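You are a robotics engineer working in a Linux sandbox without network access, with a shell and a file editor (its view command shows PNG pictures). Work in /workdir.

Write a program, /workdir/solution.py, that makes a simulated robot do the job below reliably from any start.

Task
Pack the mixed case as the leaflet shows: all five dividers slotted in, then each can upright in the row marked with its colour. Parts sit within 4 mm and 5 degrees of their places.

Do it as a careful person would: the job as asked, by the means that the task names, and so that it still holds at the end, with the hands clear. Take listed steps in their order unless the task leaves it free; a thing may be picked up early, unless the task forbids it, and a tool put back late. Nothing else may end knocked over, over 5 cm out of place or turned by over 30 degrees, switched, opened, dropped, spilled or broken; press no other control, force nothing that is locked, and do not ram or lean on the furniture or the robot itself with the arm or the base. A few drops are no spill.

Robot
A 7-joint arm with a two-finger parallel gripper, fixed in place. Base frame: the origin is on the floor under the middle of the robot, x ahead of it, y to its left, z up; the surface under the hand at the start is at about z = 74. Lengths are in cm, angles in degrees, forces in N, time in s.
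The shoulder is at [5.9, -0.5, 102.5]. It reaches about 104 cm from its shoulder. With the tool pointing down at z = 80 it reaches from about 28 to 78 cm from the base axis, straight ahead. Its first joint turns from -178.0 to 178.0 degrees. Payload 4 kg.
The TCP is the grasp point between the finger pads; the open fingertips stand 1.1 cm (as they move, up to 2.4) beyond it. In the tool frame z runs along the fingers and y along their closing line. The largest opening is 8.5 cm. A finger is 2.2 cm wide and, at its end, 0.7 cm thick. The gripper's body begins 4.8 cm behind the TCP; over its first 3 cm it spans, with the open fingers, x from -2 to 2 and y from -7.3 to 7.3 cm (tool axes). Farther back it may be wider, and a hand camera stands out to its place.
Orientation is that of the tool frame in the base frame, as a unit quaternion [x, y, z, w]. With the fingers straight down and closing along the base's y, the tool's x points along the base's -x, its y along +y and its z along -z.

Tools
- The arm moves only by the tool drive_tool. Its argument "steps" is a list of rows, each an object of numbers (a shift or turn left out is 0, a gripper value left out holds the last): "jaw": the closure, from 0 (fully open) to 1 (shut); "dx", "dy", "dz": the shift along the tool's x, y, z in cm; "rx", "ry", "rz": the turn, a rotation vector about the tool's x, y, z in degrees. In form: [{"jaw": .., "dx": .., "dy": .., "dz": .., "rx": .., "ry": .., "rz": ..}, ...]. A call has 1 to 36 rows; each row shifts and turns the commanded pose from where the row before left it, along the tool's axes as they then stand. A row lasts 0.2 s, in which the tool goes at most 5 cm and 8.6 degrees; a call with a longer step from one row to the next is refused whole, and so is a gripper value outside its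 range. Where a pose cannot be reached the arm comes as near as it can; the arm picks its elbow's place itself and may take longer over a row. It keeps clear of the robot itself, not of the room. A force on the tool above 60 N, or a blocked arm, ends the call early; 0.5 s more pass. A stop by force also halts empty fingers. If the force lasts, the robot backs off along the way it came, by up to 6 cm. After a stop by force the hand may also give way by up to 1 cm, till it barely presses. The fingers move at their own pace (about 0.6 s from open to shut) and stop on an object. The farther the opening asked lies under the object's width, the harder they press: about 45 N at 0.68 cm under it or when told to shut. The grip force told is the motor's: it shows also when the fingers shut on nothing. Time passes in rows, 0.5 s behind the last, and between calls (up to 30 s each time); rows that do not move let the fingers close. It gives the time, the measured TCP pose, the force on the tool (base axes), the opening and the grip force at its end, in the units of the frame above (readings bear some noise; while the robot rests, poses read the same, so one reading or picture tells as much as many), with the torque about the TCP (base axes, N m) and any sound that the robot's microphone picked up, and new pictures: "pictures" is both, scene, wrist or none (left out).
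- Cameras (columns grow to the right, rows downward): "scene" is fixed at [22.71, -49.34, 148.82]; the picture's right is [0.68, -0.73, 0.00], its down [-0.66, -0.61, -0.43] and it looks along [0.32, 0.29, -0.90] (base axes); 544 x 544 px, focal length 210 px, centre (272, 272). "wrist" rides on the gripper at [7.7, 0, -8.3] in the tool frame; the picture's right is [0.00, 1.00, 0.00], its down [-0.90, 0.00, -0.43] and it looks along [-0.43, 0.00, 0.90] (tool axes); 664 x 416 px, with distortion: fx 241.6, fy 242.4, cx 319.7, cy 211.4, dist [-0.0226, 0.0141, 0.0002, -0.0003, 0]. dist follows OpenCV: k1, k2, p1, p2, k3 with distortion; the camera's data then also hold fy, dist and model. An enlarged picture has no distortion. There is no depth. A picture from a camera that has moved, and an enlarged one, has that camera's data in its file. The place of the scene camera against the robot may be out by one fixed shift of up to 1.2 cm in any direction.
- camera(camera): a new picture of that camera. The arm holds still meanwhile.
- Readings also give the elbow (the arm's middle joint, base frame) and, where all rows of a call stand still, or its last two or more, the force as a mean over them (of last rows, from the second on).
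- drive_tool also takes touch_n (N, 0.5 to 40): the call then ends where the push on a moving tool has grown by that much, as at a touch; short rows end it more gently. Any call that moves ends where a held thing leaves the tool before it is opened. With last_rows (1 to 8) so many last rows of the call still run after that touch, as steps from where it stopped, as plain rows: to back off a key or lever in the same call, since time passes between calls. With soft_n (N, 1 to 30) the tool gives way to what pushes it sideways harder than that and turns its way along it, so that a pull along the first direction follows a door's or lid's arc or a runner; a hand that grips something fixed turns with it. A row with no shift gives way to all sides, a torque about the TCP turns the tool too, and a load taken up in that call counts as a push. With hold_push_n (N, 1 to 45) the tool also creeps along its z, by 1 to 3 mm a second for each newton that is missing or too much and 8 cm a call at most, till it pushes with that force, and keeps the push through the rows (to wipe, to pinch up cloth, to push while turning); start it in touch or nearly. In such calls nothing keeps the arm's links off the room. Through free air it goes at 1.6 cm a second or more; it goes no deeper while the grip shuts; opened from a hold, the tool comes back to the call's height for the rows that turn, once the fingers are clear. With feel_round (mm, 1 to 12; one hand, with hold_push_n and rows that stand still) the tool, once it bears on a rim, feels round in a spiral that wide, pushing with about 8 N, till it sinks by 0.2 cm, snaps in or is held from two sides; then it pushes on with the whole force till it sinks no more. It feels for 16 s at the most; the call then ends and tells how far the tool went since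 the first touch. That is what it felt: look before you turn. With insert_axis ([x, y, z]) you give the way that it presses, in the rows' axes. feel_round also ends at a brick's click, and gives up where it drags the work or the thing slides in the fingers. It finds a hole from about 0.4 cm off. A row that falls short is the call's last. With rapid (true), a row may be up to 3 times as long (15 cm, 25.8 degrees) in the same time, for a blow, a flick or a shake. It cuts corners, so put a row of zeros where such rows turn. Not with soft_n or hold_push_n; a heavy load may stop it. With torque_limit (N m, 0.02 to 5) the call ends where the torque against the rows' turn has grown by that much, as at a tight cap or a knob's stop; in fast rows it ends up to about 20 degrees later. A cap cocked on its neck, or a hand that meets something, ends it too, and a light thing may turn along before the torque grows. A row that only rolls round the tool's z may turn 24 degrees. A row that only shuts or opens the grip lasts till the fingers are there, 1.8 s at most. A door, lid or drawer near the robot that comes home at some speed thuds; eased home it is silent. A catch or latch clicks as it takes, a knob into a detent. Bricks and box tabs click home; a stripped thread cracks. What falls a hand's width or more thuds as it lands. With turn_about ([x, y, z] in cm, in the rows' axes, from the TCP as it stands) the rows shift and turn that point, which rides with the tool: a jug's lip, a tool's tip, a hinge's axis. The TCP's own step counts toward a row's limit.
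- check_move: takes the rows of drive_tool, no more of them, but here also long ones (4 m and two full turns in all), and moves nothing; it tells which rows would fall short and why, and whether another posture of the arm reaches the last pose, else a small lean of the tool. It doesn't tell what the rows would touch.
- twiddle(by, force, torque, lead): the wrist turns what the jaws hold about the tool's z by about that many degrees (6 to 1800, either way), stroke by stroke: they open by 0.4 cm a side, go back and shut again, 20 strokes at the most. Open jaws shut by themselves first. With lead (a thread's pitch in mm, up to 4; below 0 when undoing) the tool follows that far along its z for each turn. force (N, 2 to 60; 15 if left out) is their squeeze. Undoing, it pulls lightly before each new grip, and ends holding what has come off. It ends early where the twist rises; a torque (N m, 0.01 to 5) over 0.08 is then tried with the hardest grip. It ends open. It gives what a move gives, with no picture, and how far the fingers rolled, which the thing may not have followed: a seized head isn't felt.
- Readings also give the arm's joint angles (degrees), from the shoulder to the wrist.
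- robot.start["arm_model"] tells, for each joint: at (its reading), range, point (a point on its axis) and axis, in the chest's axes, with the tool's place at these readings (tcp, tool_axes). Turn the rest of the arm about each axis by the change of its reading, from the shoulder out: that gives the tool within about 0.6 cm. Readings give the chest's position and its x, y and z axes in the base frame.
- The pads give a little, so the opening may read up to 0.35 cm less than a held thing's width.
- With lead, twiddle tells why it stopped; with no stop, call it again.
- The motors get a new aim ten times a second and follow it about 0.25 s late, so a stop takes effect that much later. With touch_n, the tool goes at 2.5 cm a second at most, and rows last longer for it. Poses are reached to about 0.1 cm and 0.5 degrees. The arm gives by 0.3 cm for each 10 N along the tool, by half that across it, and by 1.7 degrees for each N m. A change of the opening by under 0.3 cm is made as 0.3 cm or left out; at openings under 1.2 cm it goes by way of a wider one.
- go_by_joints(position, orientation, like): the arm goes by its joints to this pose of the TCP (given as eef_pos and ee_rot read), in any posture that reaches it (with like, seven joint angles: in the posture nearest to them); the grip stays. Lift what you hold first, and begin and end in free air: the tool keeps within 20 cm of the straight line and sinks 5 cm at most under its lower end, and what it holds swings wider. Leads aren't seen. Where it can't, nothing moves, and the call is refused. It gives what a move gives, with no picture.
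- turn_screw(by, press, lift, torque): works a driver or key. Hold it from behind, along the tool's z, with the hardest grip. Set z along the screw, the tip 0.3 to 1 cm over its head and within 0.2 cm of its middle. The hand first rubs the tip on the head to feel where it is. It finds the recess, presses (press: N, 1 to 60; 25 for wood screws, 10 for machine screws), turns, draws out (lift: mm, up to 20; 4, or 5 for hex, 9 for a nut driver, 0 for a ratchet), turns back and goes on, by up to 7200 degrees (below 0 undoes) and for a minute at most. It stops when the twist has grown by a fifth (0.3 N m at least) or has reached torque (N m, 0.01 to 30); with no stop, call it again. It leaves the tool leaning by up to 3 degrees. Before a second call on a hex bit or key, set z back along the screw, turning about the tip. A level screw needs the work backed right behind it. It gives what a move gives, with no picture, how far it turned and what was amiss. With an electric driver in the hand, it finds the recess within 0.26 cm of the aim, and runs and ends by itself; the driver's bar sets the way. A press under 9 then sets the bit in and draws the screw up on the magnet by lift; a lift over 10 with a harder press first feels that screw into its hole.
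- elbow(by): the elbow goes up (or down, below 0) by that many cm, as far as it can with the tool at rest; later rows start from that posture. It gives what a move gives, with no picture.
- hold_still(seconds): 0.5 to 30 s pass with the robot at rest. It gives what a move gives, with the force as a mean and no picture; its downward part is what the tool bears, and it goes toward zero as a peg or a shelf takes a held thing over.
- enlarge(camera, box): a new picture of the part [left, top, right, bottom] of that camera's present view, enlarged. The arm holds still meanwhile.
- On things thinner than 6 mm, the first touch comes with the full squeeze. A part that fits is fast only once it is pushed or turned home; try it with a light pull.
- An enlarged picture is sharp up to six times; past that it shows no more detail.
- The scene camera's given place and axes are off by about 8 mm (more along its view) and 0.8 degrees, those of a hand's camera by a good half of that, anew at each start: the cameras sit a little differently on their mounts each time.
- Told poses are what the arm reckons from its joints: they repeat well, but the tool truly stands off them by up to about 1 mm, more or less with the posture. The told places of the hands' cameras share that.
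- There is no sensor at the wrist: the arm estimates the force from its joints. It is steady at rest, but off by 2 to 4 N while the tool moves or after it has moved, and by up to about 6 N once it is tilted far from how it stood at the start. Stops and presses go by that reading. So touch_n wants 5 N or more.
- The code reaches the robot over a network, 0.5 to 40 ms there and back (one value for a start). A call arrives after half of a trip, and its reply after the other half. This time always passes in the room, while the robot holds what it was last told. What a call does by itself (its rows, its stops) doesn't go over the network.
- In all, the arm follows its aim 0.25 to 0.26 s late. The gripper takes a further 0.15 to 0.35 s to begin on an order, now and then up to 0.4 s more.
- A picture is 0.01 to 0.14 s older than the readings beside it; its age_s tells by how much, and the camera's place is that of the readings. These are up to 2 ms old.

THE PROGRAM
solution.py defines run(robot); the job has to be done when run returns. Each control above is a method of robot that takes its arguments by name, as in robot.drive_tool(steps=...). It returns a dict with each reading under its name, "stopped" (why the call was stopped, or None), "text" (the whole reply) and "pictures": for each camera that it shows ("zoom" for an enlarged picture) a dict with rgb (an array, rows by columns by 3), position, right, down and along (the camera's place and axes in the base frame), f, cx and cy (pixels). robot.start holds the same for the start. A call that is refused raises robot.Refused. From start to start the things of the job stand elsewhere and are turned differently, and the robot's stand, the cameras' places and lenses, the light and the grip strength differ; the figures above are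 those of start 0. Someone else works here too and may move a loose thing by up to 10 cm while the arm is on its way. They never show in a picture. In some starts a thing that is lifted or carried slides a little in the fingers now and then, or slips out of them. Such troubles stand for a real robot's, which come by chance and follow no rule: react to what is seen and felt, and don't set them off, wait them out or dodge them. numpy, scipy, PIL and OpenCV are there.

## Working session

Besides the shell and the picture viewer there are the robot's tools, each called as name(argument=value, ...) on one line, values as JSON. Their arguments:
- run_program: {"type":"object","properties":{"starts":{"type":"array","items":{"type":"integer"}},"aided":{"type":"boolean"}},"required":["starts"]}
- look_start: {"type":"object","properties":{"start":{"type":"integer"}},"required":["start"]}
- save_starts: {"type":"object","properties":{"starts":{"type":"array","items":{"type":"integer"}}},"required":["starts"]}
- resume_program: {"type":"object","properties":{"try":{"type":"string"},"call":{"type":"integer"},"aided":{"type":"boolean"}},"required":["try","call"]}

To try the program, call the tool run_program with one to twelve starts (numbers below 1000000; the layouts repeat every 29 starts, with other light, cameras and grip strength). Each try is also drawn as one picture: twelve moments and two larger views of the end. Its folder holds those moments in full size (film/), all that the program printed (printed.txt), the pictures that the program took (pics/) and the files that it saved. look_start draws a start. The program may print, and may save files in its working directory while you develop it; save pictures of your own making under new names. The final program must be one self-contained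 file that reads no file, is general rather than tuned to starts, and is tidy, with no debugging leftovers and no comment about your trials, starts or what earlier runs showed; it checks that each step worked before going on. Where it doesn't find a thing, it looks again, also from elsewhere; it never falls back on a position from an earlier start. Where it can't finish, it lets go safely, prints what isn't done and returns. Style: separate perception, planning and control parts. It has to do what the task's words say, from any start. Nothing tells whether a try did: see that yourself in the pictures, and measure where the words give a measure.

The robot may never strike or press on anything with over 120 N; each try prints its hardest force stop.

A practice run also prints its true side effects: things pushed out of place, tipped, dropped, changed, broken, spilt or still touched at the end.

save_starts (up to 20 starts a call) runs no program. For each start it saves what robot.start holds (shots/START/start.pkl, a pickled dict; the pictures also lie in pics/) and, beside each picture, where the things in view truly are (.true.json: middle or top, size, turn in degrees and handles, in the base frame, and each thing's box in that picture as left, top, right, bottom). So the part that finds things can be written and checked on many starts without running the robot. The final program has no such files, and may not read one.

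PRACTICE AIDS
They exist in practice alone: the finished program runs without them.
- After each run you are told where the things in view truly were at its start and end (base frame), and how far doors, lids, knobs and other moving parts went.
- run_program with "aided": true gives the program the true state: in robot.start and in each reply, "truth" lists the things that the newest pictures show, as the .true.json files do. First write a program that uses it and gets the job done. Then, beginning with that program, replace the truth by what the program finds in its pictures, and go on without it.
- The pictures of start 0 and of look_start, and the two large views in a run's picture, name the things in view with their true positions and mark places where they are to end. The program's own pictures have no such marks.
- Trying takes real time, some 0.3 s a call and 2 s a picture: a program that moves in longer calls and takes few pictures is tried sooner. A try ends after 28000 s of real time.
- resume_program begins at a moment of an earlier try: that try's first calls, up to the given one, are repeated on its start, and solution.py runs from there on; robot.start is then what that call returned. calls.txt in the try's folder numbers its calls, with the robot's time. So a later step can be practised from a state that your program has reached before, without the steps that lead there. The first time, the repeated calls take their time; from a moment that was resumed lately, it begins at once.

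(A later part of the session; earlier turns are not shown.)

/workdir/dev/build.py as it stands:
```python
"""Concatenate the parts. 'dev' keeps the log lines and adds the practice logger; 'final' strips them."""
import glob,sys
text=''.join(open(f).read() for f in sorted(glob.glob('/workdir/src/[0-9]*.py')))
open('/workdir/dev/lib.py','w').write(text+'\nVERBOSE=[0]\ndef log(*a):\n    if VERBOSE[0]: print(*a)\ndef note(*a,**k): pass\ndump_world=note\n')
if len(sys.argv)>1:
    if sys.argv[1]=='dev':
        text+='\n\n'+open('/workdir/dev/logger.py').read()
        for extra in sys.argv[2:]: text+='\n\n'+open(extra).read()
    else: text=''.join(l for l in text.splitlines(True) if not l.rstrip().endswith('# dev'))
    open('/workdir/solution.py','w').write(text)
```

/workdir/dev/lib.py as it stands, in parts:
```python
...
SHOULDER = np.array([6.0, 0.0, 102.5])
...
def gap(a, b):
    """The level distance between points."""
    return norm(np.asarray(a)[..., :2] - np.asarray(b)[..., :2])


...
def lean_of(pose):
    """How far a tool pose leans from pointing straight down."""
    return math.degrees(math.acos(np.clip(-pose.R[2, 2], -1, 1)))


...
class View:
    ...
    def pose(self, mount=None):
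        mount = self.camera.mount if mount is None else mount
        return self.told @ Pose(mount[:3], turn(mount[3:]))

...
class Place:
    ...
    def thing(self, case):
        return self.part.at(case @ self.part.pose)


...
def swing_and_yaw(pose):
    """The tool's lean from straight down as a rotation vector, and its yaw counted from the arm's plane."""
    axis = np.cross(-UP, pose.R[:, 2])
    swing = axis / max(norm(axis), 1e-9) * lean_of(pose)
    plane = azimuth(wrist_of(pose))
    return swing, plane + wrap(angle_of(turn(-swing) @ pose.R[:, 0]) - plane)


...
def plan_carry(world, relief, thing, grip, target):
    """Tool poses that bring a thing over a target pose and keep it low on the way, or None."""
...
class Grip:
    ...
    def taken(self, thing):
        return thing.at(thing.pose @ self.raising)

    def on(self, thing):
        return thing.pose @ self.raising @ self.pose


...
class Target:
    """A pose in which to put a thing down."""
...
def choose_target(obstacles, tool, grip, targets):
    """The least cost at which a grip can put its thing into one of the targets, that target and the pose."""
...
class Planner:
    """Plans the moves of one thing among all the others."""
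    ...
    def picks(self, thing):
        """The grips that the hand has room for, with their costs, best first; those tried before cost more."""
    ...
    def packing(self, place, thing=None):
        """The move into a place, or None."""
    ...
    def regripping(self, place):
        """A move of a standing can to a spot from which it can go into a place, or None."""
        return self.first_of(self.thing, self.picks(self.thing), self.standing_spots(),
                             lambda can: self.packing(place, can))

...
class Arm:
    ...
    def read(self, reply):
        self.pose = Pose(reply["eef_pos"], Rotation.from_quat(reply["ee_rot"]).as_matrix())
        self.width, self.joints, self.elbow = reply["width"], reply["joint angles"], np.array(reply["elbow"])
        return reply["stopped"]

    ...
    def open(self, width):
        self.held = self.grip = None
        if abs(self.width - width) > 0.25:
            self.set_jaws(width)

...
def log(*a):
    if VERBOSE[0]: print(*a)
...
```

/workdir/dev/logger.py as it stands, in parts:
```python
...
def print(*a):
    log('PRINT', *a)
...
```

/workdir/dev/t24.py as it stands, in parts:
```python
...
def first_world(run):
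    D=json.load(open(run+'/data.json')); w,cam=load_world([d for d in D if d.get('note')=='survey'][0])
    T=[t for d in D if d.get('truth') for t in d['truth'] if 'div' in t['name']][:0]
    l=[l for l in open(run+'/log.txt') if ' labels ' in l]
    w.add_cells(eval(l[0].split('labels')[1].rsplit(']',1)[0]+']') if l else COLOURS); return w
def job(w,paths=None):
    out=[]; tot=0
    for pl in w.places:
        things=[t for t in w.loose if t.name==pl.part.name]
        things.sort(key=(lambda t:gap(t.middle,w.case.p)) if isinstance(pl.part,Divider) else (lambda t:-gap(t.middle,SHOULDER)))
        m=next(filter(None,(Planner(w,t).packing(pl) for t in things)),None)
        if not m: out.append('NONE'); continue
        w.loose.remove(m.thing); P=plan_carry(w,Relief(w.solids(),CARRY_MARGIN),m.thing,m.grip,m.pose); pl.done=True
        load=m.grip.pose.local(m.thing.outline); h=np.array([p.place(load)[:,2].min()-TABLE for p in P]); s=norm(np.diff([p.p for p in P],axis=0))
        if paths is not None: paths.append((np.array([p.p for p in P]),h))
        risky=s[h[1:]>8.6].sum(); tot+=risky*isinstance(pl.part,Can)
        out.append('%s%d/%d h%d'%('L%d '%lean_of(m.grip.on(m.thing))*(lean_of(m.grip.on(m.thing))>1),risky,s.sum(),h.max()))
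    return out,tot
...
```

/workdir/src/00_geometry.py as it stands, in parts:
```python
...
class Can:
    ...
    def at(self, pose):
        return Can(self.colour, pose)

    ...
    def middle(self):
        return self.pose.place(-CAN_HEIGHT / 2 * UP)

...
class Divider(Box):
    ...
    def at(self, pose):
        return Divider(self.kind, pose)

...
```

```bash
cd /workdir; cat src/40_job.py
```

```text
# =============================================================================
# The job
# =============================================================================

SWEEP = (-80, -57, -34, -11, 12, 35, 58)
MAX_STEPS, MAX_TROUBLES, MAX_SEARCHES = 90, 24, 3
MAX_TRIES = {Can: 24, Divider: 40}


class Scout:
    """Takes the camera to viewpoints and keeps the world up to date with what it shows."""

    def __init__(self, arm, world):
        self.arm, self.world = arm, world
        self.doubts, self.examined, self.alarms, self.searches = [], [], set(), collections.Counter()

    def views_from(self, poses):
        arm, views = self.arm, []
        arm.open(MAX_OPENING)
        for pose in filter(None, poses):
            arm.untwist()
            if arm.drive(plan_transit(self.world, arm.pose, above_things(self.world, pose)), 4.5):
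                raise Trouble("the arm was stopped on its way to a viewpoint")
            views.append(arm.look())
        return views

    def opposite_views(self, target, height, yaw, offset=(0, 0, 0)):
        """Two views of a point, half a turn apart, so that errors of the camera's mount cancel."""
        stances = [(yaw, np.array(offset)), (yaw + 180, -np.array(offset))]
        stances.sort(key=lambda stance: abs(wrap(stance[0] - swing_and_yaw(self.arm.pose)[1])))
        return self.views_from([viewpoint(target + height * UP + shift, target, angle) for angle, shift in stances])

    def views_round(self, target, angle, out):
        """Slanting views of a point from four sides, one of them at an angle."""
        angles = sorted(wrap(angle - azimuth(target) + np.arange(0, 360, 90))) + np.array(azimuth(target))
        return self.views_from([viewpoint(np.r_[(target + out * heading(angle))[:2], max(target[2] + 24, 108)],
                                          target, angle) for angle in angles])

    def sweep(self, radius):
        """Views of the whole table."""
        poses = [within_reach(tool_down(SHOULDER + radius * heading(angle) + 17.5 * UP, angle + 90, 10))
                 for angle in SWEEP]
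        self.arm.jump(poses[0])
        return self.views_from(poses)

    def view_case(self, stances):
        """Views of the case from above, for pairs of a turn from the arm's plane and a tilt."""
        middle, poses = self.world.case.p, []
        for change, tilt in stances:
            yaw = azimuth(middle) + change
            axes = tool_down(middle, yaw, tilt).R
            eye = middle + 116 * UP + (5 - tilt / 4.5) * heading(yaw)
            poses.append(within_reach(Pose(eye - axes @ CAMERA_IN_TOOL, axes)))
        return self.views_from(poses)

    # ---- Finding everything ----

    def survey(self):
        """Find everything anew."""
        world, first, views = self.world, self.world.case is None, []
        for radius in (50, 38, 60):
            views += self.sweep(radius)
            if self.find_case(views):
                break
        else:
            raise Trouble("the case is not to be seen")
        close = self.view_case([(120, 10), (50, 0), (0, 25), (-60, 0), (-120, 20)])
        views += close
        world.case = fit_case(views, world.case, world.packed(Can), calibrate=first)[0]
        if first:
            balance_white(close, world.case)
        world.leaflet = world.leaflet or search_leaflet(views, Area((55, -40), (95, 40), 0.5))
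        self.take_stock(views, close)
        self.find_missing(views)
        log("survey", world.case.p[:2], round(world.case.yaw, 2), self.arm.camera.mount, world.leaflet and world.leaflet.pose.p, [int(place.done) for place in world.places], "strays", [(thing.name, thing.middle) for thing in world.strays()], "missing", [part.name for part in world.unpacked(world.loose)])  # dev
        dump_world("survey", world, self.arm.camera)  # dev

    def find_case(self, views):
        world = self.world
        if world.case:
            pose, share, fixed = fit_case(views, world.case, world.packed(Can))
            if not fixed or share < 0.55:
                pose = find_case(views, Area.around(world.case.p, 15, 0.5), world.case.yaw + np.arange(-60, 61, 2),
                                 world.packed(Can))
        else:
            pose = find_case(views, Area((22, -45), (78, 45), 0.5), np.arange(0, 180, 2), calibrate=True)
        world.case = pose or world.case
        return pose is not None

    def take_stock(self, views, close):
        """Note the cans and dividers that stand, and the places that have been filled."""
        world = self.world
        packed = [world.case.place(can.pose.p) for can in world.packed(Can)]
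        lids = [(lid, paint) for lid, paint in find_lids(views, Area((18, -88), (98, 72), 0.2), world.case)
                if all(gap(lid, other) > 3 for other in packed)]
        world.loose = name_cans(lids, [part.colour for part in world.unpacked() if isinstance(part, Can)])
        for place in world.places:
            if not place.done and isinstance(place.part, Divider):
                place.done = is_seated(close, place.thing(world.case))
        if not all(place.done for place in world.places[:len(DIVIDER_PLACES)]):
            for divider in find_standing_dividers(views, Area((20, -60), (80, 55), 0.2), np.arange(0, 180, 2)):
                wanted = [part.name for part in world.unpacked(world.loose)]
                if divider.name in wanted and not over_case(world.case, divider.middle, 1.0):
                    world.loose.append(divider)
        world.loose = [thing for thing in world.loose if all(gap(thing.middle, doubt) > 1.5 for doubt in self.doubts)]
        self.doubts = []
        self.sort_out()

    def sort_out(self):
        """Count loose cans that stand in a cell of their colour as packed, and note the racks and the table."""
        world = self.world
        for place, can in itertools.product(world.places, list(world.loose)):
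            if isinstance(can, Can) and can.standing and can.name == place.part.name and not place.done:
                if gap(can.pose.p, place.thing(world.case).pose.p) < 0.7:
                    place.done = True
                    world.loose.remove(can)
        world.note_racks()
        world.note_table()

    def find_missing(self, views):
        """Search for the parts that neither stand nor are packed, if need be from elsewhere too."""
        world = self.world
        for radius in (None, 62):
            missing = [part for part in world.unpacked(world.loose) if self.searches[part.name] < MAX_SEARCHES]
            if missing and radius:
                views = views + self.sweep(radius)
            for part in missing:
                found = Search(views, part, world.solids()).anywhere(Area((24, -88), (95, 66), 1.5))
                log(" search", part.name, [(round(score, 2), thing.middle) for score, thing in found])  # dev
                for _, guess in [entry for entry in found if entry[0] > 0.04][:3]:
                    if self.examine(guess):
                        break
                else:
                    self.searches[part.name] += bool(radius)

    def examine(self, thing):
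        """Measure a loose thing's pose from close by; gives it, or None if it is not there."""
        world = self.world
        world.loose = [other for other in world.loose if other is not thing] + [thing]
        if isinstance(thing, Can):
            views = self.views_round(thing.middle, angle_of(thing.pose.R[:, 2]), 25)
        else:
            views = self.views_round(thing.middle, angle_of(thing.pose.R[:, 1] + 0.5 * thing.pose.R[:, 0]), 18)
        world.loose.remove(thing)
        if len(views) < 2:
            return None
        score, found = Search(views, thing, world.solids()).near(thing.middle, thing.pose)
        found = settled(right_way_up(views, found), world.case)
        log(" examine", found.name, round(score, 2), found.middle, "yaw", round(found.pose.yaw), "tilt", round(180 - lean_of(found.pose)), len(views))  # dev
        dump_world("examine", world, self.arm.camera, thing=found.name, pose=found.pose, guess=thing.pose, score=score, views=len(views))  # dev
        if score < 0.22:
            return None
        world.loose.append(found)
        self.examined.append(found)
        self.sort_out()
        return found

    def read_labels(self):
        """Look at the long walls from outside and lay out the cells by the colours marked there."""
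        world, views = self.world, []
        for shift, out, side in itertools.product((0, -10, 10), (16, 24), (-1, 1)):
            wall = world.case.place([0, side * CASE_HALF[1], RIM])
            eye = world.case.place([shift, side * (CASE_HALF[1] + out), 108])
            views += self.views_from([viewpoint(eye, wall, azimuth(eye))])
            labels = read_labels(views, world.case, world.loose) if views else None
            if labels:
                log("labels", labels, len(views))  # dev
                return world.add_cells(labels)
        raise Trouble("the marks on the case are not to be made out")

    # ---- Checks on the way ----

    def alarm(self, message):
        """Ask for a new survey, unless one has just been made for the same reason."""
        if message not in self.alarms:
            self.alarms.add(message)
            raise Trouble(message)

    def check_scene(self, view):
        """Make sure that the standing cans which the view should show are still in their places."""
        loose = self.world.loose
        for can in loose:
            if isinstance(can, Can) and can.standing and lid_in_view(view, can.pose.p):
                in_sight = view.sees_past(can.pose.p + circle(2.7, 8), [other for other in loose if other is not can])
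                if in_sight.all() and centre_lid(view, can.pose.p)[1] < 0.14:
                    self.alarm(f"a {can.name} is no longer where it was")

    def check_case(self):
        """Make sure that the case has not moved."""
        world = self.world
        note("hover_case", pose=world.case, share=1)  # dev
        if not case_in_place(self.arm.look(), world.case, world.packed(), world.loose):
            self.alarm("the case is no longer where it was")

    def doubt(self, thing):
        self.doubts.append(thing.middle)
        raise Trouble(f"the {thing.name} is not where it was seen")

    def measure_can(self, can):
        view = self.arm.look()
        lid, contrast = centre_lid(view, can.pose.p)
        log("  measure", lid - can.pose.p, round(contrast, 2))  # dev
        if contrast < 0.17:
            self.doubt(can)
        can.pose = Pose(lid, can.pose.R)
        self.check_scene(view)

    def measure_divider(self, divider):
        """Measure a standing divider closely, and with it its rack."""
        edge = divider.top_edge
        views = self.opposite_views(edge.p, 27, azimuth(edge.p) + 90)
        found = measure_divider(views, edge, 0.25) if views else None
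        if not found or found.kind != divider.kind:
            self.doubt(divider)
        self.world.loose[self.world.loose.index(divider)] = found
        for rack in self.world.racks:
            if rack.holds(found.middle):
                rack.follow(found.pose)
        self.check_scene(views[0])
        return found

    def measure_rack(self, rack):
        """Measure where the slots of a rack lie; gives how far it has moved."""
        before, top = rack.pose, TABLE + RACK_HEIGHT
        views = self.opposite_views(rack.pose.at_height(top).p, 30, azimuth(rack.pose.p) + 90)
        lines = [trace_line(views, (slot @ Pose(shift * Y)).at_height(top), RACK_LENGTH / 2 - 1, slot_evidence)
                 for slot in rack.slots for shift in (0, -1, 1) if views]
        line, share = max(lines, key=lambda entry: entry[1], default=(None, 0))
        if share > 0.7:
            rack.follow(line)
        log("  rack", round(share, 2), before.local(rack.pose.p), round(rack.pose.yaw - before.yaw, 2))  # dev
        return rack.pose @ before.inverse()

    def confirm(self, place):
        """Look from above whether a part sits in its place, and measure the case again."""
        world = self.world
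        middle = world.case.at_height(RIM).p
        if isinstance(place.part, Divider):
            yaw = azimuth(middle) + 90
            views = self.opposite_views(middle, 32, yaw, 7 * heading(yaw + wrap(world.case.yaw + 45 - yaw, 90)))
        else:
            yaw = azimuth(middle) + wrap(world.case.yaw + 90 - azimuth(middle), 180)
            views = self.views_from([viewpoint(middle + 35 * UP - 2 * heading(yaw), middle - 2 * heading(yaw), yaw)])
        pose, share, fixed = fit_case(views, world.case, world.packed(Can), world.loose) if views else (None, 0, False)
        note("high_case", pose=pose, share=share)  # dev
        if share < 0.5 or not fixed:
            raise Trouble("the case is no longer where it was")
        world.case = pose
        if isinstance(place.part, Divider):
            place.done = is_seated(views, place.thing(pose))
        else:
            for cell in world.places[len(DIVIDER_PLACES):]:
                expected = cell.thing(pose).pose.p
                if cell is place or (cell.done and lid_in_view(views[0], expected)):
                    lid, contrast = centre_lid(views[0], expected)
                    log("  lid", lid - expected, round(contrast, 2)) if cell is place or contrast < 0.25 else None  # dev
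                    cell.done = contrast > 0.17 and gap(lid, expected) < 0.55
                    if not cell.done:
                        raise Trouble(f"a {cell.part.name} does not sit in its place")
        if not place.done:
            raise Trouble(f"the {place.part.name} does not sit in its place")
        self.alarms.clear()


class Packer:
    """Fills the places of the case one after the other."""

    def __init__(self, robot):
        self.arm, self.world = Arm(robot), World()
        self.scout = Scout(self.arm, self.world)
        self.tries, self.origin = collections.Counter(), None

    def work(self):
        """Take steps until none is left; after any trouble free the hand and look at everything again."""
        troubles, surveyed = 0, False
        for _ in range(MAX_STEPS):
            try:
                self.free_hand()
                if not surveyed:
                    self.scout.survey()
                    surveyed = True
                if not self.step():
                    if self.world.unpacked():
                        self.scout.alarm("no part that is left can be moved")
                    return
            except (Trouble, self.arm.robot.Refused) as trouble:
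                print(f"Looking again: {trouble}.")
                troubles, surveyed = troubles + 1, False
                if troubles >= MAX_TROUBLES:
                    return

    def finish(self):
        """Leave the hand empty and clear, and say what is not done."""
        arm = self.arm
        for _ in range(3):
            with contextlib.suppress(Trouble, arm.robot.Refused):
                self.free_hand()
                arm.rise(110)
                break
        left = [part.name for part in self.world.unpacked()]
        print(f"Not packed: {', '.join(left)}." if left else "The case is packed.")

    def step(self):
        """Right a fallen part or else fill the next place; tells whether there was something to do."""
        world = self.world
        if any(self.right(thing) for thing in world.strays() if self.may_try(thing)):
            return True
        for place in world.places:
            if not place.done:
                if self.may_try(place.part) and self.fill(place):
                    return True
                if isinstance(place.part, Divider):
                    return False
        if len(world.places) == len(DIVIDER_PLACES):
            self.scout.read_labels()
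            return True
        return False

    def may_try(self, part):
        return self.tries[part.name] < MAX_TRIES[type(part)]

    def fill(self, place):
        """Bring a part into a place, or to a spot for a better grip; tells whether one could be moved."""
        world = self.world
        log("FILL", place.part.name, place.part.pose.p[:2])  # dev
        things = [thing for thing in world.loose if thing.name == place.part.name and thing.standing]
        if isinstance(place.part, Divider):
            things = map(self.scout.measure_divider, sorted(things, key=lambda thing: gap(thing.middle, world.case.p)))
        else:
            things.sort(key=lambda thing: -gap(thing.middle, SHOULDER))
        for thing in things:
            move = Planner(world, thing).packing(place)
            if move:
                self.pack(move, place)
                return True
        for can in things:
            move = Planner(world, can).regripping(place)
            if move:
                self.shift(move)
                return True
        return False

    def right(self, thing):
        """Take a fallen or misplaced part a step towards standing ready; tells whether anything was done."""
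        log("RIGHT", thing.name, thing.middle)  # dev
        dump_world("right", self.world, self.arm.camera, index=self.world.loose.index(thing))  # dev
        if not Planner(self.world, thing).righting():
            return False
        self.tries[thing.name] += 1
        found = thing if thing in self.scout.examined else self.scout.examine(thing)
        if not found:
            raise Trouble(f"the {thing.name} is not where it was seen")
        move = found in self.world.strays() and Planner(self.world, found).righting()
        if move:
            if move.target.rack:
                move.pose = self.scout.measure_rack(move.target.rack) @ move.pose
            self.shift(move)
        return True

    # ---- Handling ----

    def pack(self, move, place):
        """Carry a part to the case, put it in and see that it sits."""
        arm = self.arm
        self.pick(move)
        self.carry(move.pose)
        self.scout.check_case()
        above, goal = arm.pose, move.pose @ arm.grip.pose
        note("put", thing=move.thing.name, pose=move.pose)  # dev
        if isinstance(move.thing, Divider):
            arm.move([goal.at_height(above.p[2])])
            arm.feel(jiggle(goal, move.pose), 0.3)
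            seated = arm.pose.p[2] < goal.p[2] + 6.5 and self.lower(goal) < DIVIDER_HEIGHT / 2 - 0.5
        else:
            arm.settle(goal.at_height(above.p[2]))
            seated = self.lower(goal) < MAX_SLIDE
        if not seated:
            arm.move([arm.pose.at_height(above.p[2])], step=1.2)
            raise Trouble(f"the {move.thing.name} does not go in")
        self.release()
        self.scout.confirm(place)

    def shift(self, move):
        """Carry a part to a pose in which it waits for a new grip."""
        self.pick(move)
        self.set_down(move.pose, move.target.rack is not None)

    def pick(self, move):
        arm, thing, grip = self.arm, move.thing, move.grip
        self.tries[thing.name] += 1
        log(" pick", thing.name, thing.pose.p, "grip", grip.pose.p, grip.width, round(grip.opening, 1), grip.grazing, round(grip.cost, 2), "tool", swing_and_yaw(grip.on(thing)), "->", move.pose.p, move.pose.R[2], swing_and_yaw(move.pose @ grip.pose))  # dev
        self.world.attempts.append(grip.on(thing))
        self.scout.examined.clear()
        arm.open(grip.opening)
        stand_off = within_reach(backed_off(grip.on(thing), STAND_OFF))
        arm.untwist()
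        arm.move(plan_transit(self.world, arm.pose, stand_off))
        arm.lift_elbow()
        if isinstance(thing, Can) and thing.standing:
            self.scout.measure_can(thing)
        goal = grip.on(thing)
        note("pick", thing=thing.name, pose=thing.pose)  # dev
        arm.move([within_reach(backed_off(goal, 6.0))])
        if grip.grazing:
            advance = fingertip(grip.width) - fingertip(grip.opening)
            arrived = arm.feel([backed_off(goal, -advance - 1.0)]) < 1.7
            arm.move([backed_off(arm.pose, advance - 0.3)])
        else:
            arrived = arm.feel([goal]) < 0.5
        if not (arrived and arm.take(thing, grip)):
            arm.open(grip.opening)
            arm.move([stand_off], step=1.5)
            self.scout.doubt(thing)
        self.world.loose.remove(thing)
        self.origin = arm.carried().pose if thing.standing else None

    def carry(self, pose):
        arm, world = self.arm, self.world
        path = plan_carry(world, Relief(world.solids(), CARRY_MARGIN), arm.carried(), arm.grip, pose)
        if not path:
            raise Trouble(f"there is no way for the {arm.held.name}")
        rise = path[0].p[2] - arm.pose.p[2]
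        arm.move([arm.pose.shifted(min(rise, 3.0) * UP)], step=1.2)
        arm.move(path, step=2.4)

    def lower(self, goal):
        """Lower the tool towards a pose until its load bears; gives how high above that pose it stays."""
        self.arm.feel([goal.shifted(-1.2 * UP)])
        log(" SEAT", round(self.arm.pose.p[2] - goal.p[2], 2))  # dev
        return self.arm.pose.p[2] - goal.p[2]

    def find_slot(self, pose):
        """Feel to both sides for a slot with a corner of the held divider; gives the tool's goal in that slot."""
        arm, heights = self.arm, []
        tipped = corner_first(arm.held.at(pose)) @ arm.grip.pose
        arm.move([tipped.at_height(arm.pose.p[2])])
        for shift in (0, *np.outer(np.r_[1:7, 0.5:6], (0.13, -0.13)).ravel(), 0):
            aside = shift * pose.R[:, 1]
            above = [arm.pose.shifted(0.6 * UP), tipped.shifted(aside).at_height(arm.pose.p[2] + 0.6)] * bool(heights)
            arm.feel(above + [tipped.shifted(aside - 0.6 * UP)])
            heights.append(arm.pose.p[2] - tipped.p[2])
            log(" PROBE", round(shift, 2), round(heights[-1], 2), round((arm.pose.p - tipped.p) @ pose.R[:, 1], 2))  # dev
            if heights[-1] < max(0.6, np.median(heights) - 1.0):
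                break
        goal = (pose @ arm.grip.pose).shifted(arm.pose.p - tipped.p)
        arm.feel([arm.pose.shifted(0.4 * UP), goal.shifted(0.4 * UP)], 0.3)
        return goal.shifted(-heights[-1] * UP)

    def set_down(self, pose, in_slot):
        """Carry the held thing to a pose, lower it until it bears and let go."""
        arm, thing = self.arm, self.arm.held.at(pose)
        self.carry(pose)
        goal = self.find_slot(pose) if in_slot else pose @ arm.grip.pose
        if self.lower(goal) > MAX_SLIDE:
            raise Trouble(f"something is in the way of the {thing.name}")
        self.release()
        self.world.loose.append(thing)

    def release(self):
        arm = self.arm
        arm.open(arm.grip.release)
        arm.move([backed_off(arm.pose, 5.0)], step=1.5)
        arm.move([within_reach(backed_off(arm.pose, STAND_OFF - 5.0))])

    def free_hand(self):
        """Put what is held back where it stood, or failing that straight down."""
        arm, origin, self.origin = self.arm, self.origin, None
        if arm.held and origin:
            self.set_down(origin, isinstance(arm.held, Divider))
        elif arm.held:
            self.lower(arm.pose.shifted((TABLE - arm.pose.place(arm.load)[:, 2].min()) * UP))
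            self.release()


def run(robot):
    packer = Packer(robot)
    packer.work()
    packer.finish()
```

```bash
cd /workdir; python3 dev/build.py >/dev/null; cat > dev/t25.py <<'EOF'
"""Why does a can have no plan?"""
from t24 import *
import lib
for run in sorted(sum([glob.glob('/workdir/runs/'+a) for a in sys.argv[1:]],[])):
    w=first_world(run); print(run, w.case.p, w.case.yaw, [l for l in open(run+'/log.txt') if ' labels ' in l][:1])
    for pl in w.places:
        things=[t for t in w.loose if t.name==pl.part.name]
        things.sort(key=(lambda t:gap(t.middle,w.case.p)) if isinstance(pl.part,Divider) else (lambda t:-gap(t.middle,SHOULDER)))
        m=next(filter(None,(Planner(w,t).packing(pl) for t in things)),None)
        if not m:
            for t in things:
                P=Planner(w,t); picks=P.picks(t)
                print(' NONE',t.name,t.pose.p.round(1),'r',round(gap(t.middle,SHOULDER),1),'place',pl.thing(w.case).pose.p.round(1),'picks',len(picks))
                tg=[Target(pl.thing(w.case).pose, yaws=range(45, 360, 90), focus=w.case.p)]
                ok=0
                for c,g in picks:
                    e,ta,po=choose_target(P.obstacles,g.on(t),g,tg)
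                    if ta:
                        ok+=1
                        if ok<6: print('   ',round(c,2),round(e,2),'lean',round(lean_of(g.on(t))),swing_and_yaw(g.on(t))[1],swing_and_yaw(po@g.pose)[1], plan_carry(w,P.relief,g.taken(t),g,po) is not None)
                print('  with target',ok)
                print('  regrip', P.regripping(pl))
            continue
        w.loose.remove(m.thing); pl.done=True
EOF
python3 dev/t25.py 019_start1 019_start14
```

```text
/workdir/runs/019_start1 [50.12 -6.02  0.  ] 7.669808579322892 ["148 labels ['black', 'red', 'blue', 'orange'] 1\n"]
 NONE black can [ 61.4 -52.7  89.7] r 76.5 place [38.5 -0.3 90.1] picks 24
    1.35 1.79 lean 12 -45.00000000000003 -37.33019142067714 False
  with target 1
  regrip Move(thing=<lib.Can object at 0x7f1cb412f0b0>, grip=Grip(pose=<lib.Pose object at 0x7f1caac45f70>, width=6.6, opening=8.5, release=7.6, cost=1.1, squeeze=0.0, raising=<lib.Pose object at 0x7f1cac33f8c0>, grazing=False), target=Target(pose=<lib.Pose object at 0x7f1caac4fd70>, cost=np.float64(0.5193692058561474), yaws=range(0, 360, 30), focus=None, rack=None), pose=<lib.Pose object at 0x7f1caac4ca10>)
/workdir/runs/019_start14 [ 39.73 -16.54   0.  ] 82.90565412271268 ["186 labels ['black', 'red', 'blue', 'orange'] 1\n"]
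 NONE black can [ 49.9 -71.6  89.7] r 84.0 place [ 38.4 -27.3  90.1] picks 9
  with target 0
  regrip Move(thing=<lib.Can object at 0x7f1caac65970>, grip=Grip(pose=<lib.Pose object at 0x7f1caac40cb0>, width=6.6, opening=8.5, release=7.6, cost=1.8, squeeze=0.0, raising=<lib.Pose object at 0x7f1cac33f8c0>, grazing=False), target=Target(pose=<lib.Pose object at 0x7f1caa5d0bf0>, cost=np.float64(0.9514927440386607), yaws=range(0, 360, 30), focus=None, rack=None), pose=<lib.Pose object at 0x7f1caac45070>)
 NONE black can [ 28.4 -75.6  89.7] r 78.8 place [ 38.4 -27.3  90.1] picks 20
  with target 0
  regrip Move(thing=<lib.Can object at 0x7f1caac674d0>, grip=Grip(pose=<lib.Pose object at 0x7f1caac675f0>, width=6.6, opening=8.5, release=7.6, cost=1.2000000000000002, squeeze=0.0, raising=<lib.Pose object at 0x7f1cac33f8c0>, grazing=False), target=Target(pose=<lib.Pose object at 0x7f1caac4dd90>, cost=np.float64(0.8336410244270234), yaws=range(0, 360, 30), focus=None, rack=None), pose=<lib.Pose object at 0x7f1caac43ef0>)
 NONE black can [ 49.9 -71.6  89.7] r 84.0 place [ 31.3 -26.4  90.1] picks 9
  with target 0
  regrip Move(thing=<lib.Can object at 0x7f1caac65970>, grip=Grip(pose=<lib.Pose object at 0x7f1caa5d01d0>, width=6.6, opening=8.5, release=7.6, cost=1.8, squeeze=0.0, raising=<lib.Pose object at 0x7f1cac33f8c0>, grazing=False), target=Target(pose=<lib.Pose object at 0x7f1caa5d33b0>, cost=np.float64(0.9514927440386607), yaws=range(0, 360, 30), focus=None, rack=None), pose=<lib.Pose object at 0x7f1caac648f0>)
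 NONE black can [ 28.4 -75.6  89.7] r 78.8 place [ 31.3 -26.4  90.1] picks 20
  with target 0
  regrip Move(thing=<lib.Can object at 0x7f1caac674d0>, grip=Grip(pose=<lib.Pose object at 0x7f1caa5d3890>, width=6.6, opening=8.5, release=7.6, cost=1.2000000000000002, squeeze=0.0, raising=<lib.Pose object at 0x7f1cac33f8c0>, grazing=False), target=Target(pose=<lib.Pose object at 0x7f1caac43cb0>, cost=np.float64(0.8336410244270234), yaws=range(0, 360, 30), focus=None, rack=None), pose=<lib.Pose object at 0x7f1caa5d3470>)
```

```bash
cd /workdir; python3 - <<'EOF'
import re
s=open('dev/t24.py').read()
s=s.replace("""        if not m: out.append('NONE'); continue
""","""        if not m:
            r=next(filter(None,(Planner(w,t).regripping(pl) for t in things)),None)
            if not r: out.append('NONE'); continue
            w.loose.remove(r.thing); t=r.thing.at(r.pose); w.loose.append(t); out.append('RE'); m=Planner(w,t).packing(pl)
""")
open('dev/t24.py','w').write(s)
EOF
ls runs; (time python3 dev/t24.py '019_start1*' ) 2>&1 & python3 dev/t24.py '019_start[2-9]'; wait
```

```text
002_start1
003_start0
004_start0
005_start0
006_start0
007_start0
008_start1
008_start11
008_start14
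008_start16
008_start5
008_start8
009_start3
010_start10
010_start12
010_start13
010_start2
010_start4
010_start6
010_start7
010_start9
011_start0
011_start2
012_start0
012_start1
012_start2
012_start3
012_start4
012_start5
013_start2
013_start6
014_start2
014_start6
015_start1
015_start2
015_start4
015_start5
015_start6
015_start7
016_start2
017_start1
018_start4
018_start5
019_start1
019_start10
019_start11
019_start12
019_start13
019_start14
019_start2
019_start6
019_start8
019_start9
019_start2|21s|219|24/26 h13|27/33 h13|22/24 h13|14/20 h13|L15 29/38 h13|14/40 h13|15/46 h13|15/50 h13|14/17 h13|30/40 h21|29/43 h21|13/23 h13|22/35 h13|21/37 h13|L12 13/35 h13|L12 14/43 h13|L12 13/45 h13
019_start6|27s|460|23/24 h13|23/27 h13|23/27 h13|15/24 h13|29/41 h13|33/64 h13|63/93 h19|64/83 h19|25/47 h13|28/33 h21|28/41 h13|L12 34/60 h21|37/52 h21|36/55 h21|49/108 h20|43/66 h21|15/89 h13
019_start8|37s|342|23/24 h13|23/28 h13|23/25 h13|14/21 h13|29/38 h13|30/55 h13|40/71 h19|38/71 h13|L12 25/67 h13|36/41 h19|29/41 h13|L12 13/55 h13|30/79 h21|22/143 h13|L12 14/84 h13|44/78 h21|RE|L12 15/113 h13
019_start9|28s|286|24/26 h13|21/26 h13|22/25 h13|15/22 h13|29/39 h13|16/76 h13|28/100 h13|46/129 h20|14/44 h13|30/47 h13|28/42 h13|14/36 h13|35/56 h21|RE|L12 24/93 h13|L12 15/70 h13|L12 15/107 h13|16/125 h13
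019_start1|29s|261|25/26 h13|14/22 h13|16/16 h13|18/22 h13|27/43 h13|21/64 h13|18/69 h13|15/68 h13|L12 29/54 h13|21/43 h13|15/40 h13|L12 14/36 h13|26/52 h13|37/65 h19|16/49 h13|22/57 h20|RE|L12 22/80 h20
019_start10|26s|284|22/23 h13|23/29 h13|20/20 h13|14/19 h13|29/36 h13|L12 15/70 h13|39/114 h19|37/139 h19|14/48 h13|30/43 h13|28/43 h13|13/43 h13|29/77 h21|25/141 h13|14/63 h13|19/128 h13|17/141 h13
019_start11|29s|299|18/18 h13|14/18 h13|22/27 h13|21/29 h13|24/37 h13|L23 30/63 h13|23/52 h13|14/60 h13|29/49 h13|22/36 h13|14/36 h13|13/44 h13|31/38 h19|39/83 h20|L12 14/58 h13|29/75 h21|RE|36/52 h21
019_start12|23s|308|19/19 h13|18/22 h13|23/25 h13|15/22 h13|29/39 h13|L12 17/67 h13|31/92 h20|44/104 h19|14/44 h13|31/64 h20|28/41 h13|L12 41/72 h19|24/63 h13|25/134 h13|L12 15/92 h13|16/108 h13|18/143 h13
019_start13|50s|425|NONE|NONE|17/28 h13|18/33 h13|L15 23/32 h13|L12 40/65 h13|61/71 h20|52/65 h20|33/64 h13|38/44 h13|30/41 h13|L12 14/24 h13|31/63 h20|39/72 h20|L12 13/56 h13|28/46 h21|RE|37/58 h21
019_start14|28s|241|24/25 h13|23/29 h13|22/23 h13|15/20 h13|29/37 h13|15/33 h13|16/47 h13|15/64 h13|13/17 h13|28/38 h21|28/38 h21|21/38 h13|36/43 h19|21/39 h13|13/25 h13|RE|L12 16/47 h13|RE|L12 14/47 h13

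real	3m8.809s
user	2m54.685s
sys	0m19.635s
```

```bash
cd /workdir; python3 - <<'EOF'
import sys; sys.path.insert(0,'dev')
from t24 import *
w=first_world('/workdir/runs/019_start13')
print([(t.name,t.middle.round(1)) for t in w.loose if isinstance(t,Divider)])
EOF
cat dev/t15.py; cat dev/build.py; cat dev/logger.py; cat dev/hook_drop.py; cat dev/rep.py; cat dev/lg.sh
```

```text
[('short divider', array([ 52.3, -35.8,  78.3])), ('short divider', array([ 51.7, -39.2,  78.3])), ('short divider', array([ 52.4, -32.4,  78.3])), ('long divider', array([53.7, 11.6, 78.3])), ('long divider', array([53.3, 10.1, 79.1]))]
"""Offline planner test: fallen parts in worlds from recorded surveys."""
from data import *
def world_from(run,ndone=0):
    D=load(run); s=[d for d in D if d.get('note')=='survey'][0]
    l=[l for l in open('/workdir/runs/'+run+'/log.txt') if ' survey ' in l][0]
    m=re.match(r'\s*(\d+) survey \[(.*?)\] (\S+) \[(.*?)\] \[(.*?)\]',l)
    w=World(); w.case=level(*map(float,m[2].split()),0,float(m[3]))
    slope=math.cos(math.radians(30))*UP+0.5*X
    w.leaflet=Box(Pose(np.array(m[5].split(),float),np.column_stack([Y,slope,np.cross(Y,slope)])),[*LEAFLET_HALF+0.5,1.0],COLOURS+['card'])
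    for name,p in s['loose']:
        a,b=name.split(); w.loose.append(Can(a,pose_of(p)) if b=='can' else Divider(a,pose_of(p)))
    w.note_racks(); w.note_table(); w.add_cells(COLOURS)
    for pl in w.places[:ndone]:
        pl.done=True; w.loose.remove([t for t in w.loose if t.name==pl.part.name][0])
    return w
def say(m):
    g=m.grip; t=g.on(m.thing); e=m.pose@g.pose
    return 'w%.1f op%.1f graz%d raise%d lean %d->%d at %s up %s rack %d'%(g.width,g.opening,g.grazing,angle_between(g.raising,Pose()),lean_of(t),lean_of(e),m.thing.at(m.pose).middle.round(1),m.pose.R[2].round(1),m.target.rack is not None)
def trial(w,thing,label):
    old=[t for t in w.loose if t.name==thing.name][0]; w.loose.remove(old); w.loose.append(thing)
    out=[]; t0=time.time()
    for k in range(5):
        if thing not in w.strays(): out.append('OK'); break
        m=Planner(w,thing).righting()
        if not m: out.append('NONE'); break
        out.append(say(m)); w.loose.remove(thing); thing=thing.at(m.pose); thing=settled(thing,w.case); w.loose.append(thing)
    print(label,'%.1fs'%(time.time()-t0),*out,sep=' | '); w.loose.remove(thing); w.loose.append(old)
def free_pose(w,thing,rng,z,R,near=None):
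    ob=Obstacles(w.solids())
    G=w.table_points(1.0,2.0)
    if near is not None: G=G[gap(G,near)<22]
    for _ in range(3000):
        p=G[rng.integers(len(G))]; A=turn(rng.uniform(0,360)*UP)@R
        t=thing.at(Pose(np.r_[p,z]-A@thing.pose.local(thing.middle),A))
        P=t.pose.place(t.outline)
        if min(s.distance(P).min() for s in ob.solids)>0.4 and not over_case(w.case,t.middle): return t
if __name__=='__main__':
    rng=np.random.default_rng(int(sys.argv[2]))
    run=sys.argv[1]
    for k in range(3):
        w=world_from(run,5+4*k); c=[t for t in w.loose if isinstance(t,Can)][-1]
        t=free_pose(w,Can(c.colour,Pose()),rng,TABLE+3.3,turn(90*Y)); trial(w,t,'lying can %s yaw %d'%(t.middle.round(),angle_of(t.pose.R[:,2])))
    for kind,n in (('long',0),('long',1),('short',2),('short',4)):
        w=world_from(run,n)
        t=free_pose(w,Divider(kind,Pose()),rng,TABLE+0.15,turn(rng.choice([-90,90])*X),w.case.p)
        if t: trial(w,t,'flat %s %s'%(kind,t.middle.round()))
"""Concatenate the parts. 'dev' keeps the log lines and adds the practice logger; 'final' strips them."""
import glob,sys
text=''.join(open(f).read() for f in sorted(glob.glob('/workdir/src/[0-9]*.py')))
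open('/workdir/dev/lib.py','w').write(text+'\nVERBOSE=[0]\ndef log(*a):\n    if VERBOSE[0]: print(*a)\ndef note(*a,**k): pass\ndump_world=note\n')
if len(sys.argv)>1:
    if sys.argv[1]=='dev':
        text+='\n\n'+open('/workdir/dev/logger.py').read()
        for extra in sys.argv[2:]: text+='\n\n'+open(extra).read()
    else: text=''.join(l for l in text.splitlines(True) if not l.rstrip().endswith('# dev'))
    open('/workdir/solution.py','w').write(text)
# ---- practice logging (not part of the final program) ----
import json as _json, time as _time, traceback as _tb, sys as _sys
np.set_printoptions(suppress=True, linewidth=250, precision=2)
_DATA = []; _N = [0]; _PICS = [0]; _LAST = {}
_print = print
def log(*a):
    with open('log.txt', 'a') as f: _print(f'{_N[0]:3d}', *a, file=f)
def print(*a):
    log('PRINT', *a)
def _plain(v):
    if isinstance(v, Pose): return dict(p=v.p.tolist(), R=v.R.tolist())
    if isinstance(v, np.ndarray): return v.tolist()
    if isinstance(v, np.generic): return v.item()
    return str(v)
def note(tag, **k): _DATA.append(dict(note=tag, n=_N[0], **k))
HOOKS = []; CAP = [1300, 1200]; _T0 = _time.time()
class _Spy:
    def __init__(s, robot): s.r = robot; s.start = robot.start; s.Refused = robot.Refused; s.keep('start', robot.start)
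    def keep(s, call, r):
        for k in ('t', 'eef_pos', 'ee_rot', 'width', 'force', 'ft_torque', 'gripper_force', 'joint angles'):
            if k in r: _LAST[k] = r[k]
        f = _sys._getframe(2); names = []
        while f and len(names) < 7: names.append(f.f_code.co_name); f = f.f_back
        d = dict(n=_N[0], call=call, by=names, stopped=r.get('stopped'), **_LAST)
        if 'wrist' in (r.get('pictures') or {}): d['pic'] = _PICS[0]; _PICS[0] += 1; d['truth'] = r.get('truth')
        if 'sound' in r.get('text', '') or 'thud' in r.get('text', ''): log('SOUND', [l for l in r['text'].splitlines() if 'sound' in l or 'thud' in l])
        _DATA.append(d)
    def __getattr__(s, name):
        def call(**k):
            if _N[0] > CAP[0] or _time.time() - _T0 > CAP[1]: raise SystemError('practice cap reached')
            for h in HOOKS: k = h(s, name, k) or k
            r = getattr(s.r, name)(**k); _N[0] += 1; s.keep(name, r); return r
        return call
_run = run
def run(robot):
    t0 = _time.process_time()
    try: _run(_Spy(robot))
    except SystemError as e: log('STOP', e)
    except Exception: log(_tb.format_exc()); _print(_tb.format_exc()[-300:])
    finally:
        log('END', _LAST.get('t'), 'cpu', round(_time.process_time() - t0), 'pics', _PICS[0])
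        _json.dump(_DATA, open('data.json', 'w'), default=_plain)
def dump_world(tag, w, camera, **k):
    note(tag, case=w.case, leaflet=w.leaflet and w.leaflet.pose, racks=[(r.pose, r.count) for r in w.racks],
         loose=[(t.name, t.pose) for t in w.loose], places=[(p.part.name, p.part.pose, p.done) for p in w.places],
         footprints=w.footprints, mount=camera.mount, gains=camera.gains, **k)
# ---- forced drops (practice only) ----
import random as _random
CAP[:] = [1500, 2100]
_S = {}
def _frames():
    f = _sys._getframe(); out = {}
    while f: out.setdefault(f.f_code.co_name, f); f = f.f_back
    return out
def _drop(spy, name, k):
    if not _S:
        seed = int(abs(spy.start['eef_pos'][0] * 100 + spy.start['eef_pos'][1] * 7700)) + SEED
        _S.update(r=_random.Random(seed), seen=None, count=0); _S['mode'] = MODE or _S['r'].choice(['div', 'can']); log('MODE', _S['mode'])
    F = _frames()
    if _S['mode'] == 'div' and 'read_labels' in F: raise SystemError('dividers done')
    if name != 'drive_tool' or 'carry' not in F or 'pack' not in F or F['move'].f_locals['step'] != 2.4 or _S['seen'] is F['carry']: return
    _S['seen'] = F['carry']; arm = F['carry'].f_locals['arm']; r = _S['r']
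    if isinstance(arm.held, Can) != (_S['mode'] == 'can') or r.random() > CHANCE or _S['count'] >= MOST: return
    _S['count'] += 1
    rows = [dict(x) for x in k['steps']]; n = min(int(len(rows) * r.random() ** 1.3), len(rows) - 1)
    rows = rows[:n + 3]; rows[n]['jaw'] = 1 - (arm.width + 1.0) / 8.5
    reply = spy.r.drive_tool(steps=rows); spy.r.hold_still(seconds=0.5)
    log('DROP', arm.held.name, 'row', n, 'of', len(k['steps']), reply['eef_pos'])
    return dict(steps=[{'jaw': 1.0}])
HOOKS.append(_drop)
"""Summary of runs: troubles, seat heights, in-hand slides and perception errors against the truth."""
import sys,glob,json,re,numpy as np
from scipy.spatial.transform import Rotation
for run in sorted(sum([glob.glob(f'/workdir/runs/{a}*') for a in sys.argv[1:]],[]),key=lambda r:(r.split('/')[-1][:3],int(r.split('start')[-1].split('_')[0]))):
    try: L=open(run+'/log.txt').read().splitlines(); D=json.load(open(run+'/data.json'))
    except Exception as e: print(run,e); continue
    print('==',run[14:],L[-1][:40])
    print('  seat',*[l.split()[-1] for l in L if ' SEAT' in l])
    out=[];ce=[]
    for i,d in enumerate(D):
        if d.get('note')=='high_case' and D[i-1].get('truth'):
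            T=[t for t in D[i-1]['truth'] if t['name']=='can case']
            if T: ce.append(np.array(d['pose']['p'][:2])-T[0]['centre'][:2])
        if d.get('note')=='hover_case' and D[i-1].get('truth'):
            h=D[i-1]; p=np.array(h['eef_pos']); t=min([t for t in h['truth'] if 'case' not in t['name']],key=lambda t:np.linalg.norm(t['centre']-p))
            s=p[2]-t['centre'][2]-(2.94 if 'div' in t['name'] else 4.75); off=np.linalg.norm((p-t['centre'])[:2])
            if s>0.25 or t['tilt']>1 or off>0.35: out.append('%d:%s s%.1f o%.1f t%d'%(d['n'],t['name'][:5],s,off,t['tilt']))
    if ce: print('  case err mean',np.mean(ce,0).round(2),'sd',np.std(ce,0).round(2),'max',np.linalg.norm(ce,axis=1).max().round(2))
    if out: print('  inhand',*out,sep=' | ')
    for l in L:
        if 'PRINT' in l or 'SOUND' in l or 'Error' in l: print('  ',l[:150])
#!/bin/bash
# lg.sh RUN [from to]: the log without the routine lines
awk -v a=${2:-0} -v b=${3:-99999} '$1+0>=a && $1+0<=b' /workdir/runs/$1/log.txt | grep -v "   at \|seated?\|   case \[\|^ *File\|^    \|case in place\|   lid \|measure \[" | sed 's/array//g; s/\(\.[0-9][0-9]\)[0-9]*/\1/g; s/  */ /g' | cut -c1-${W:-210}
```

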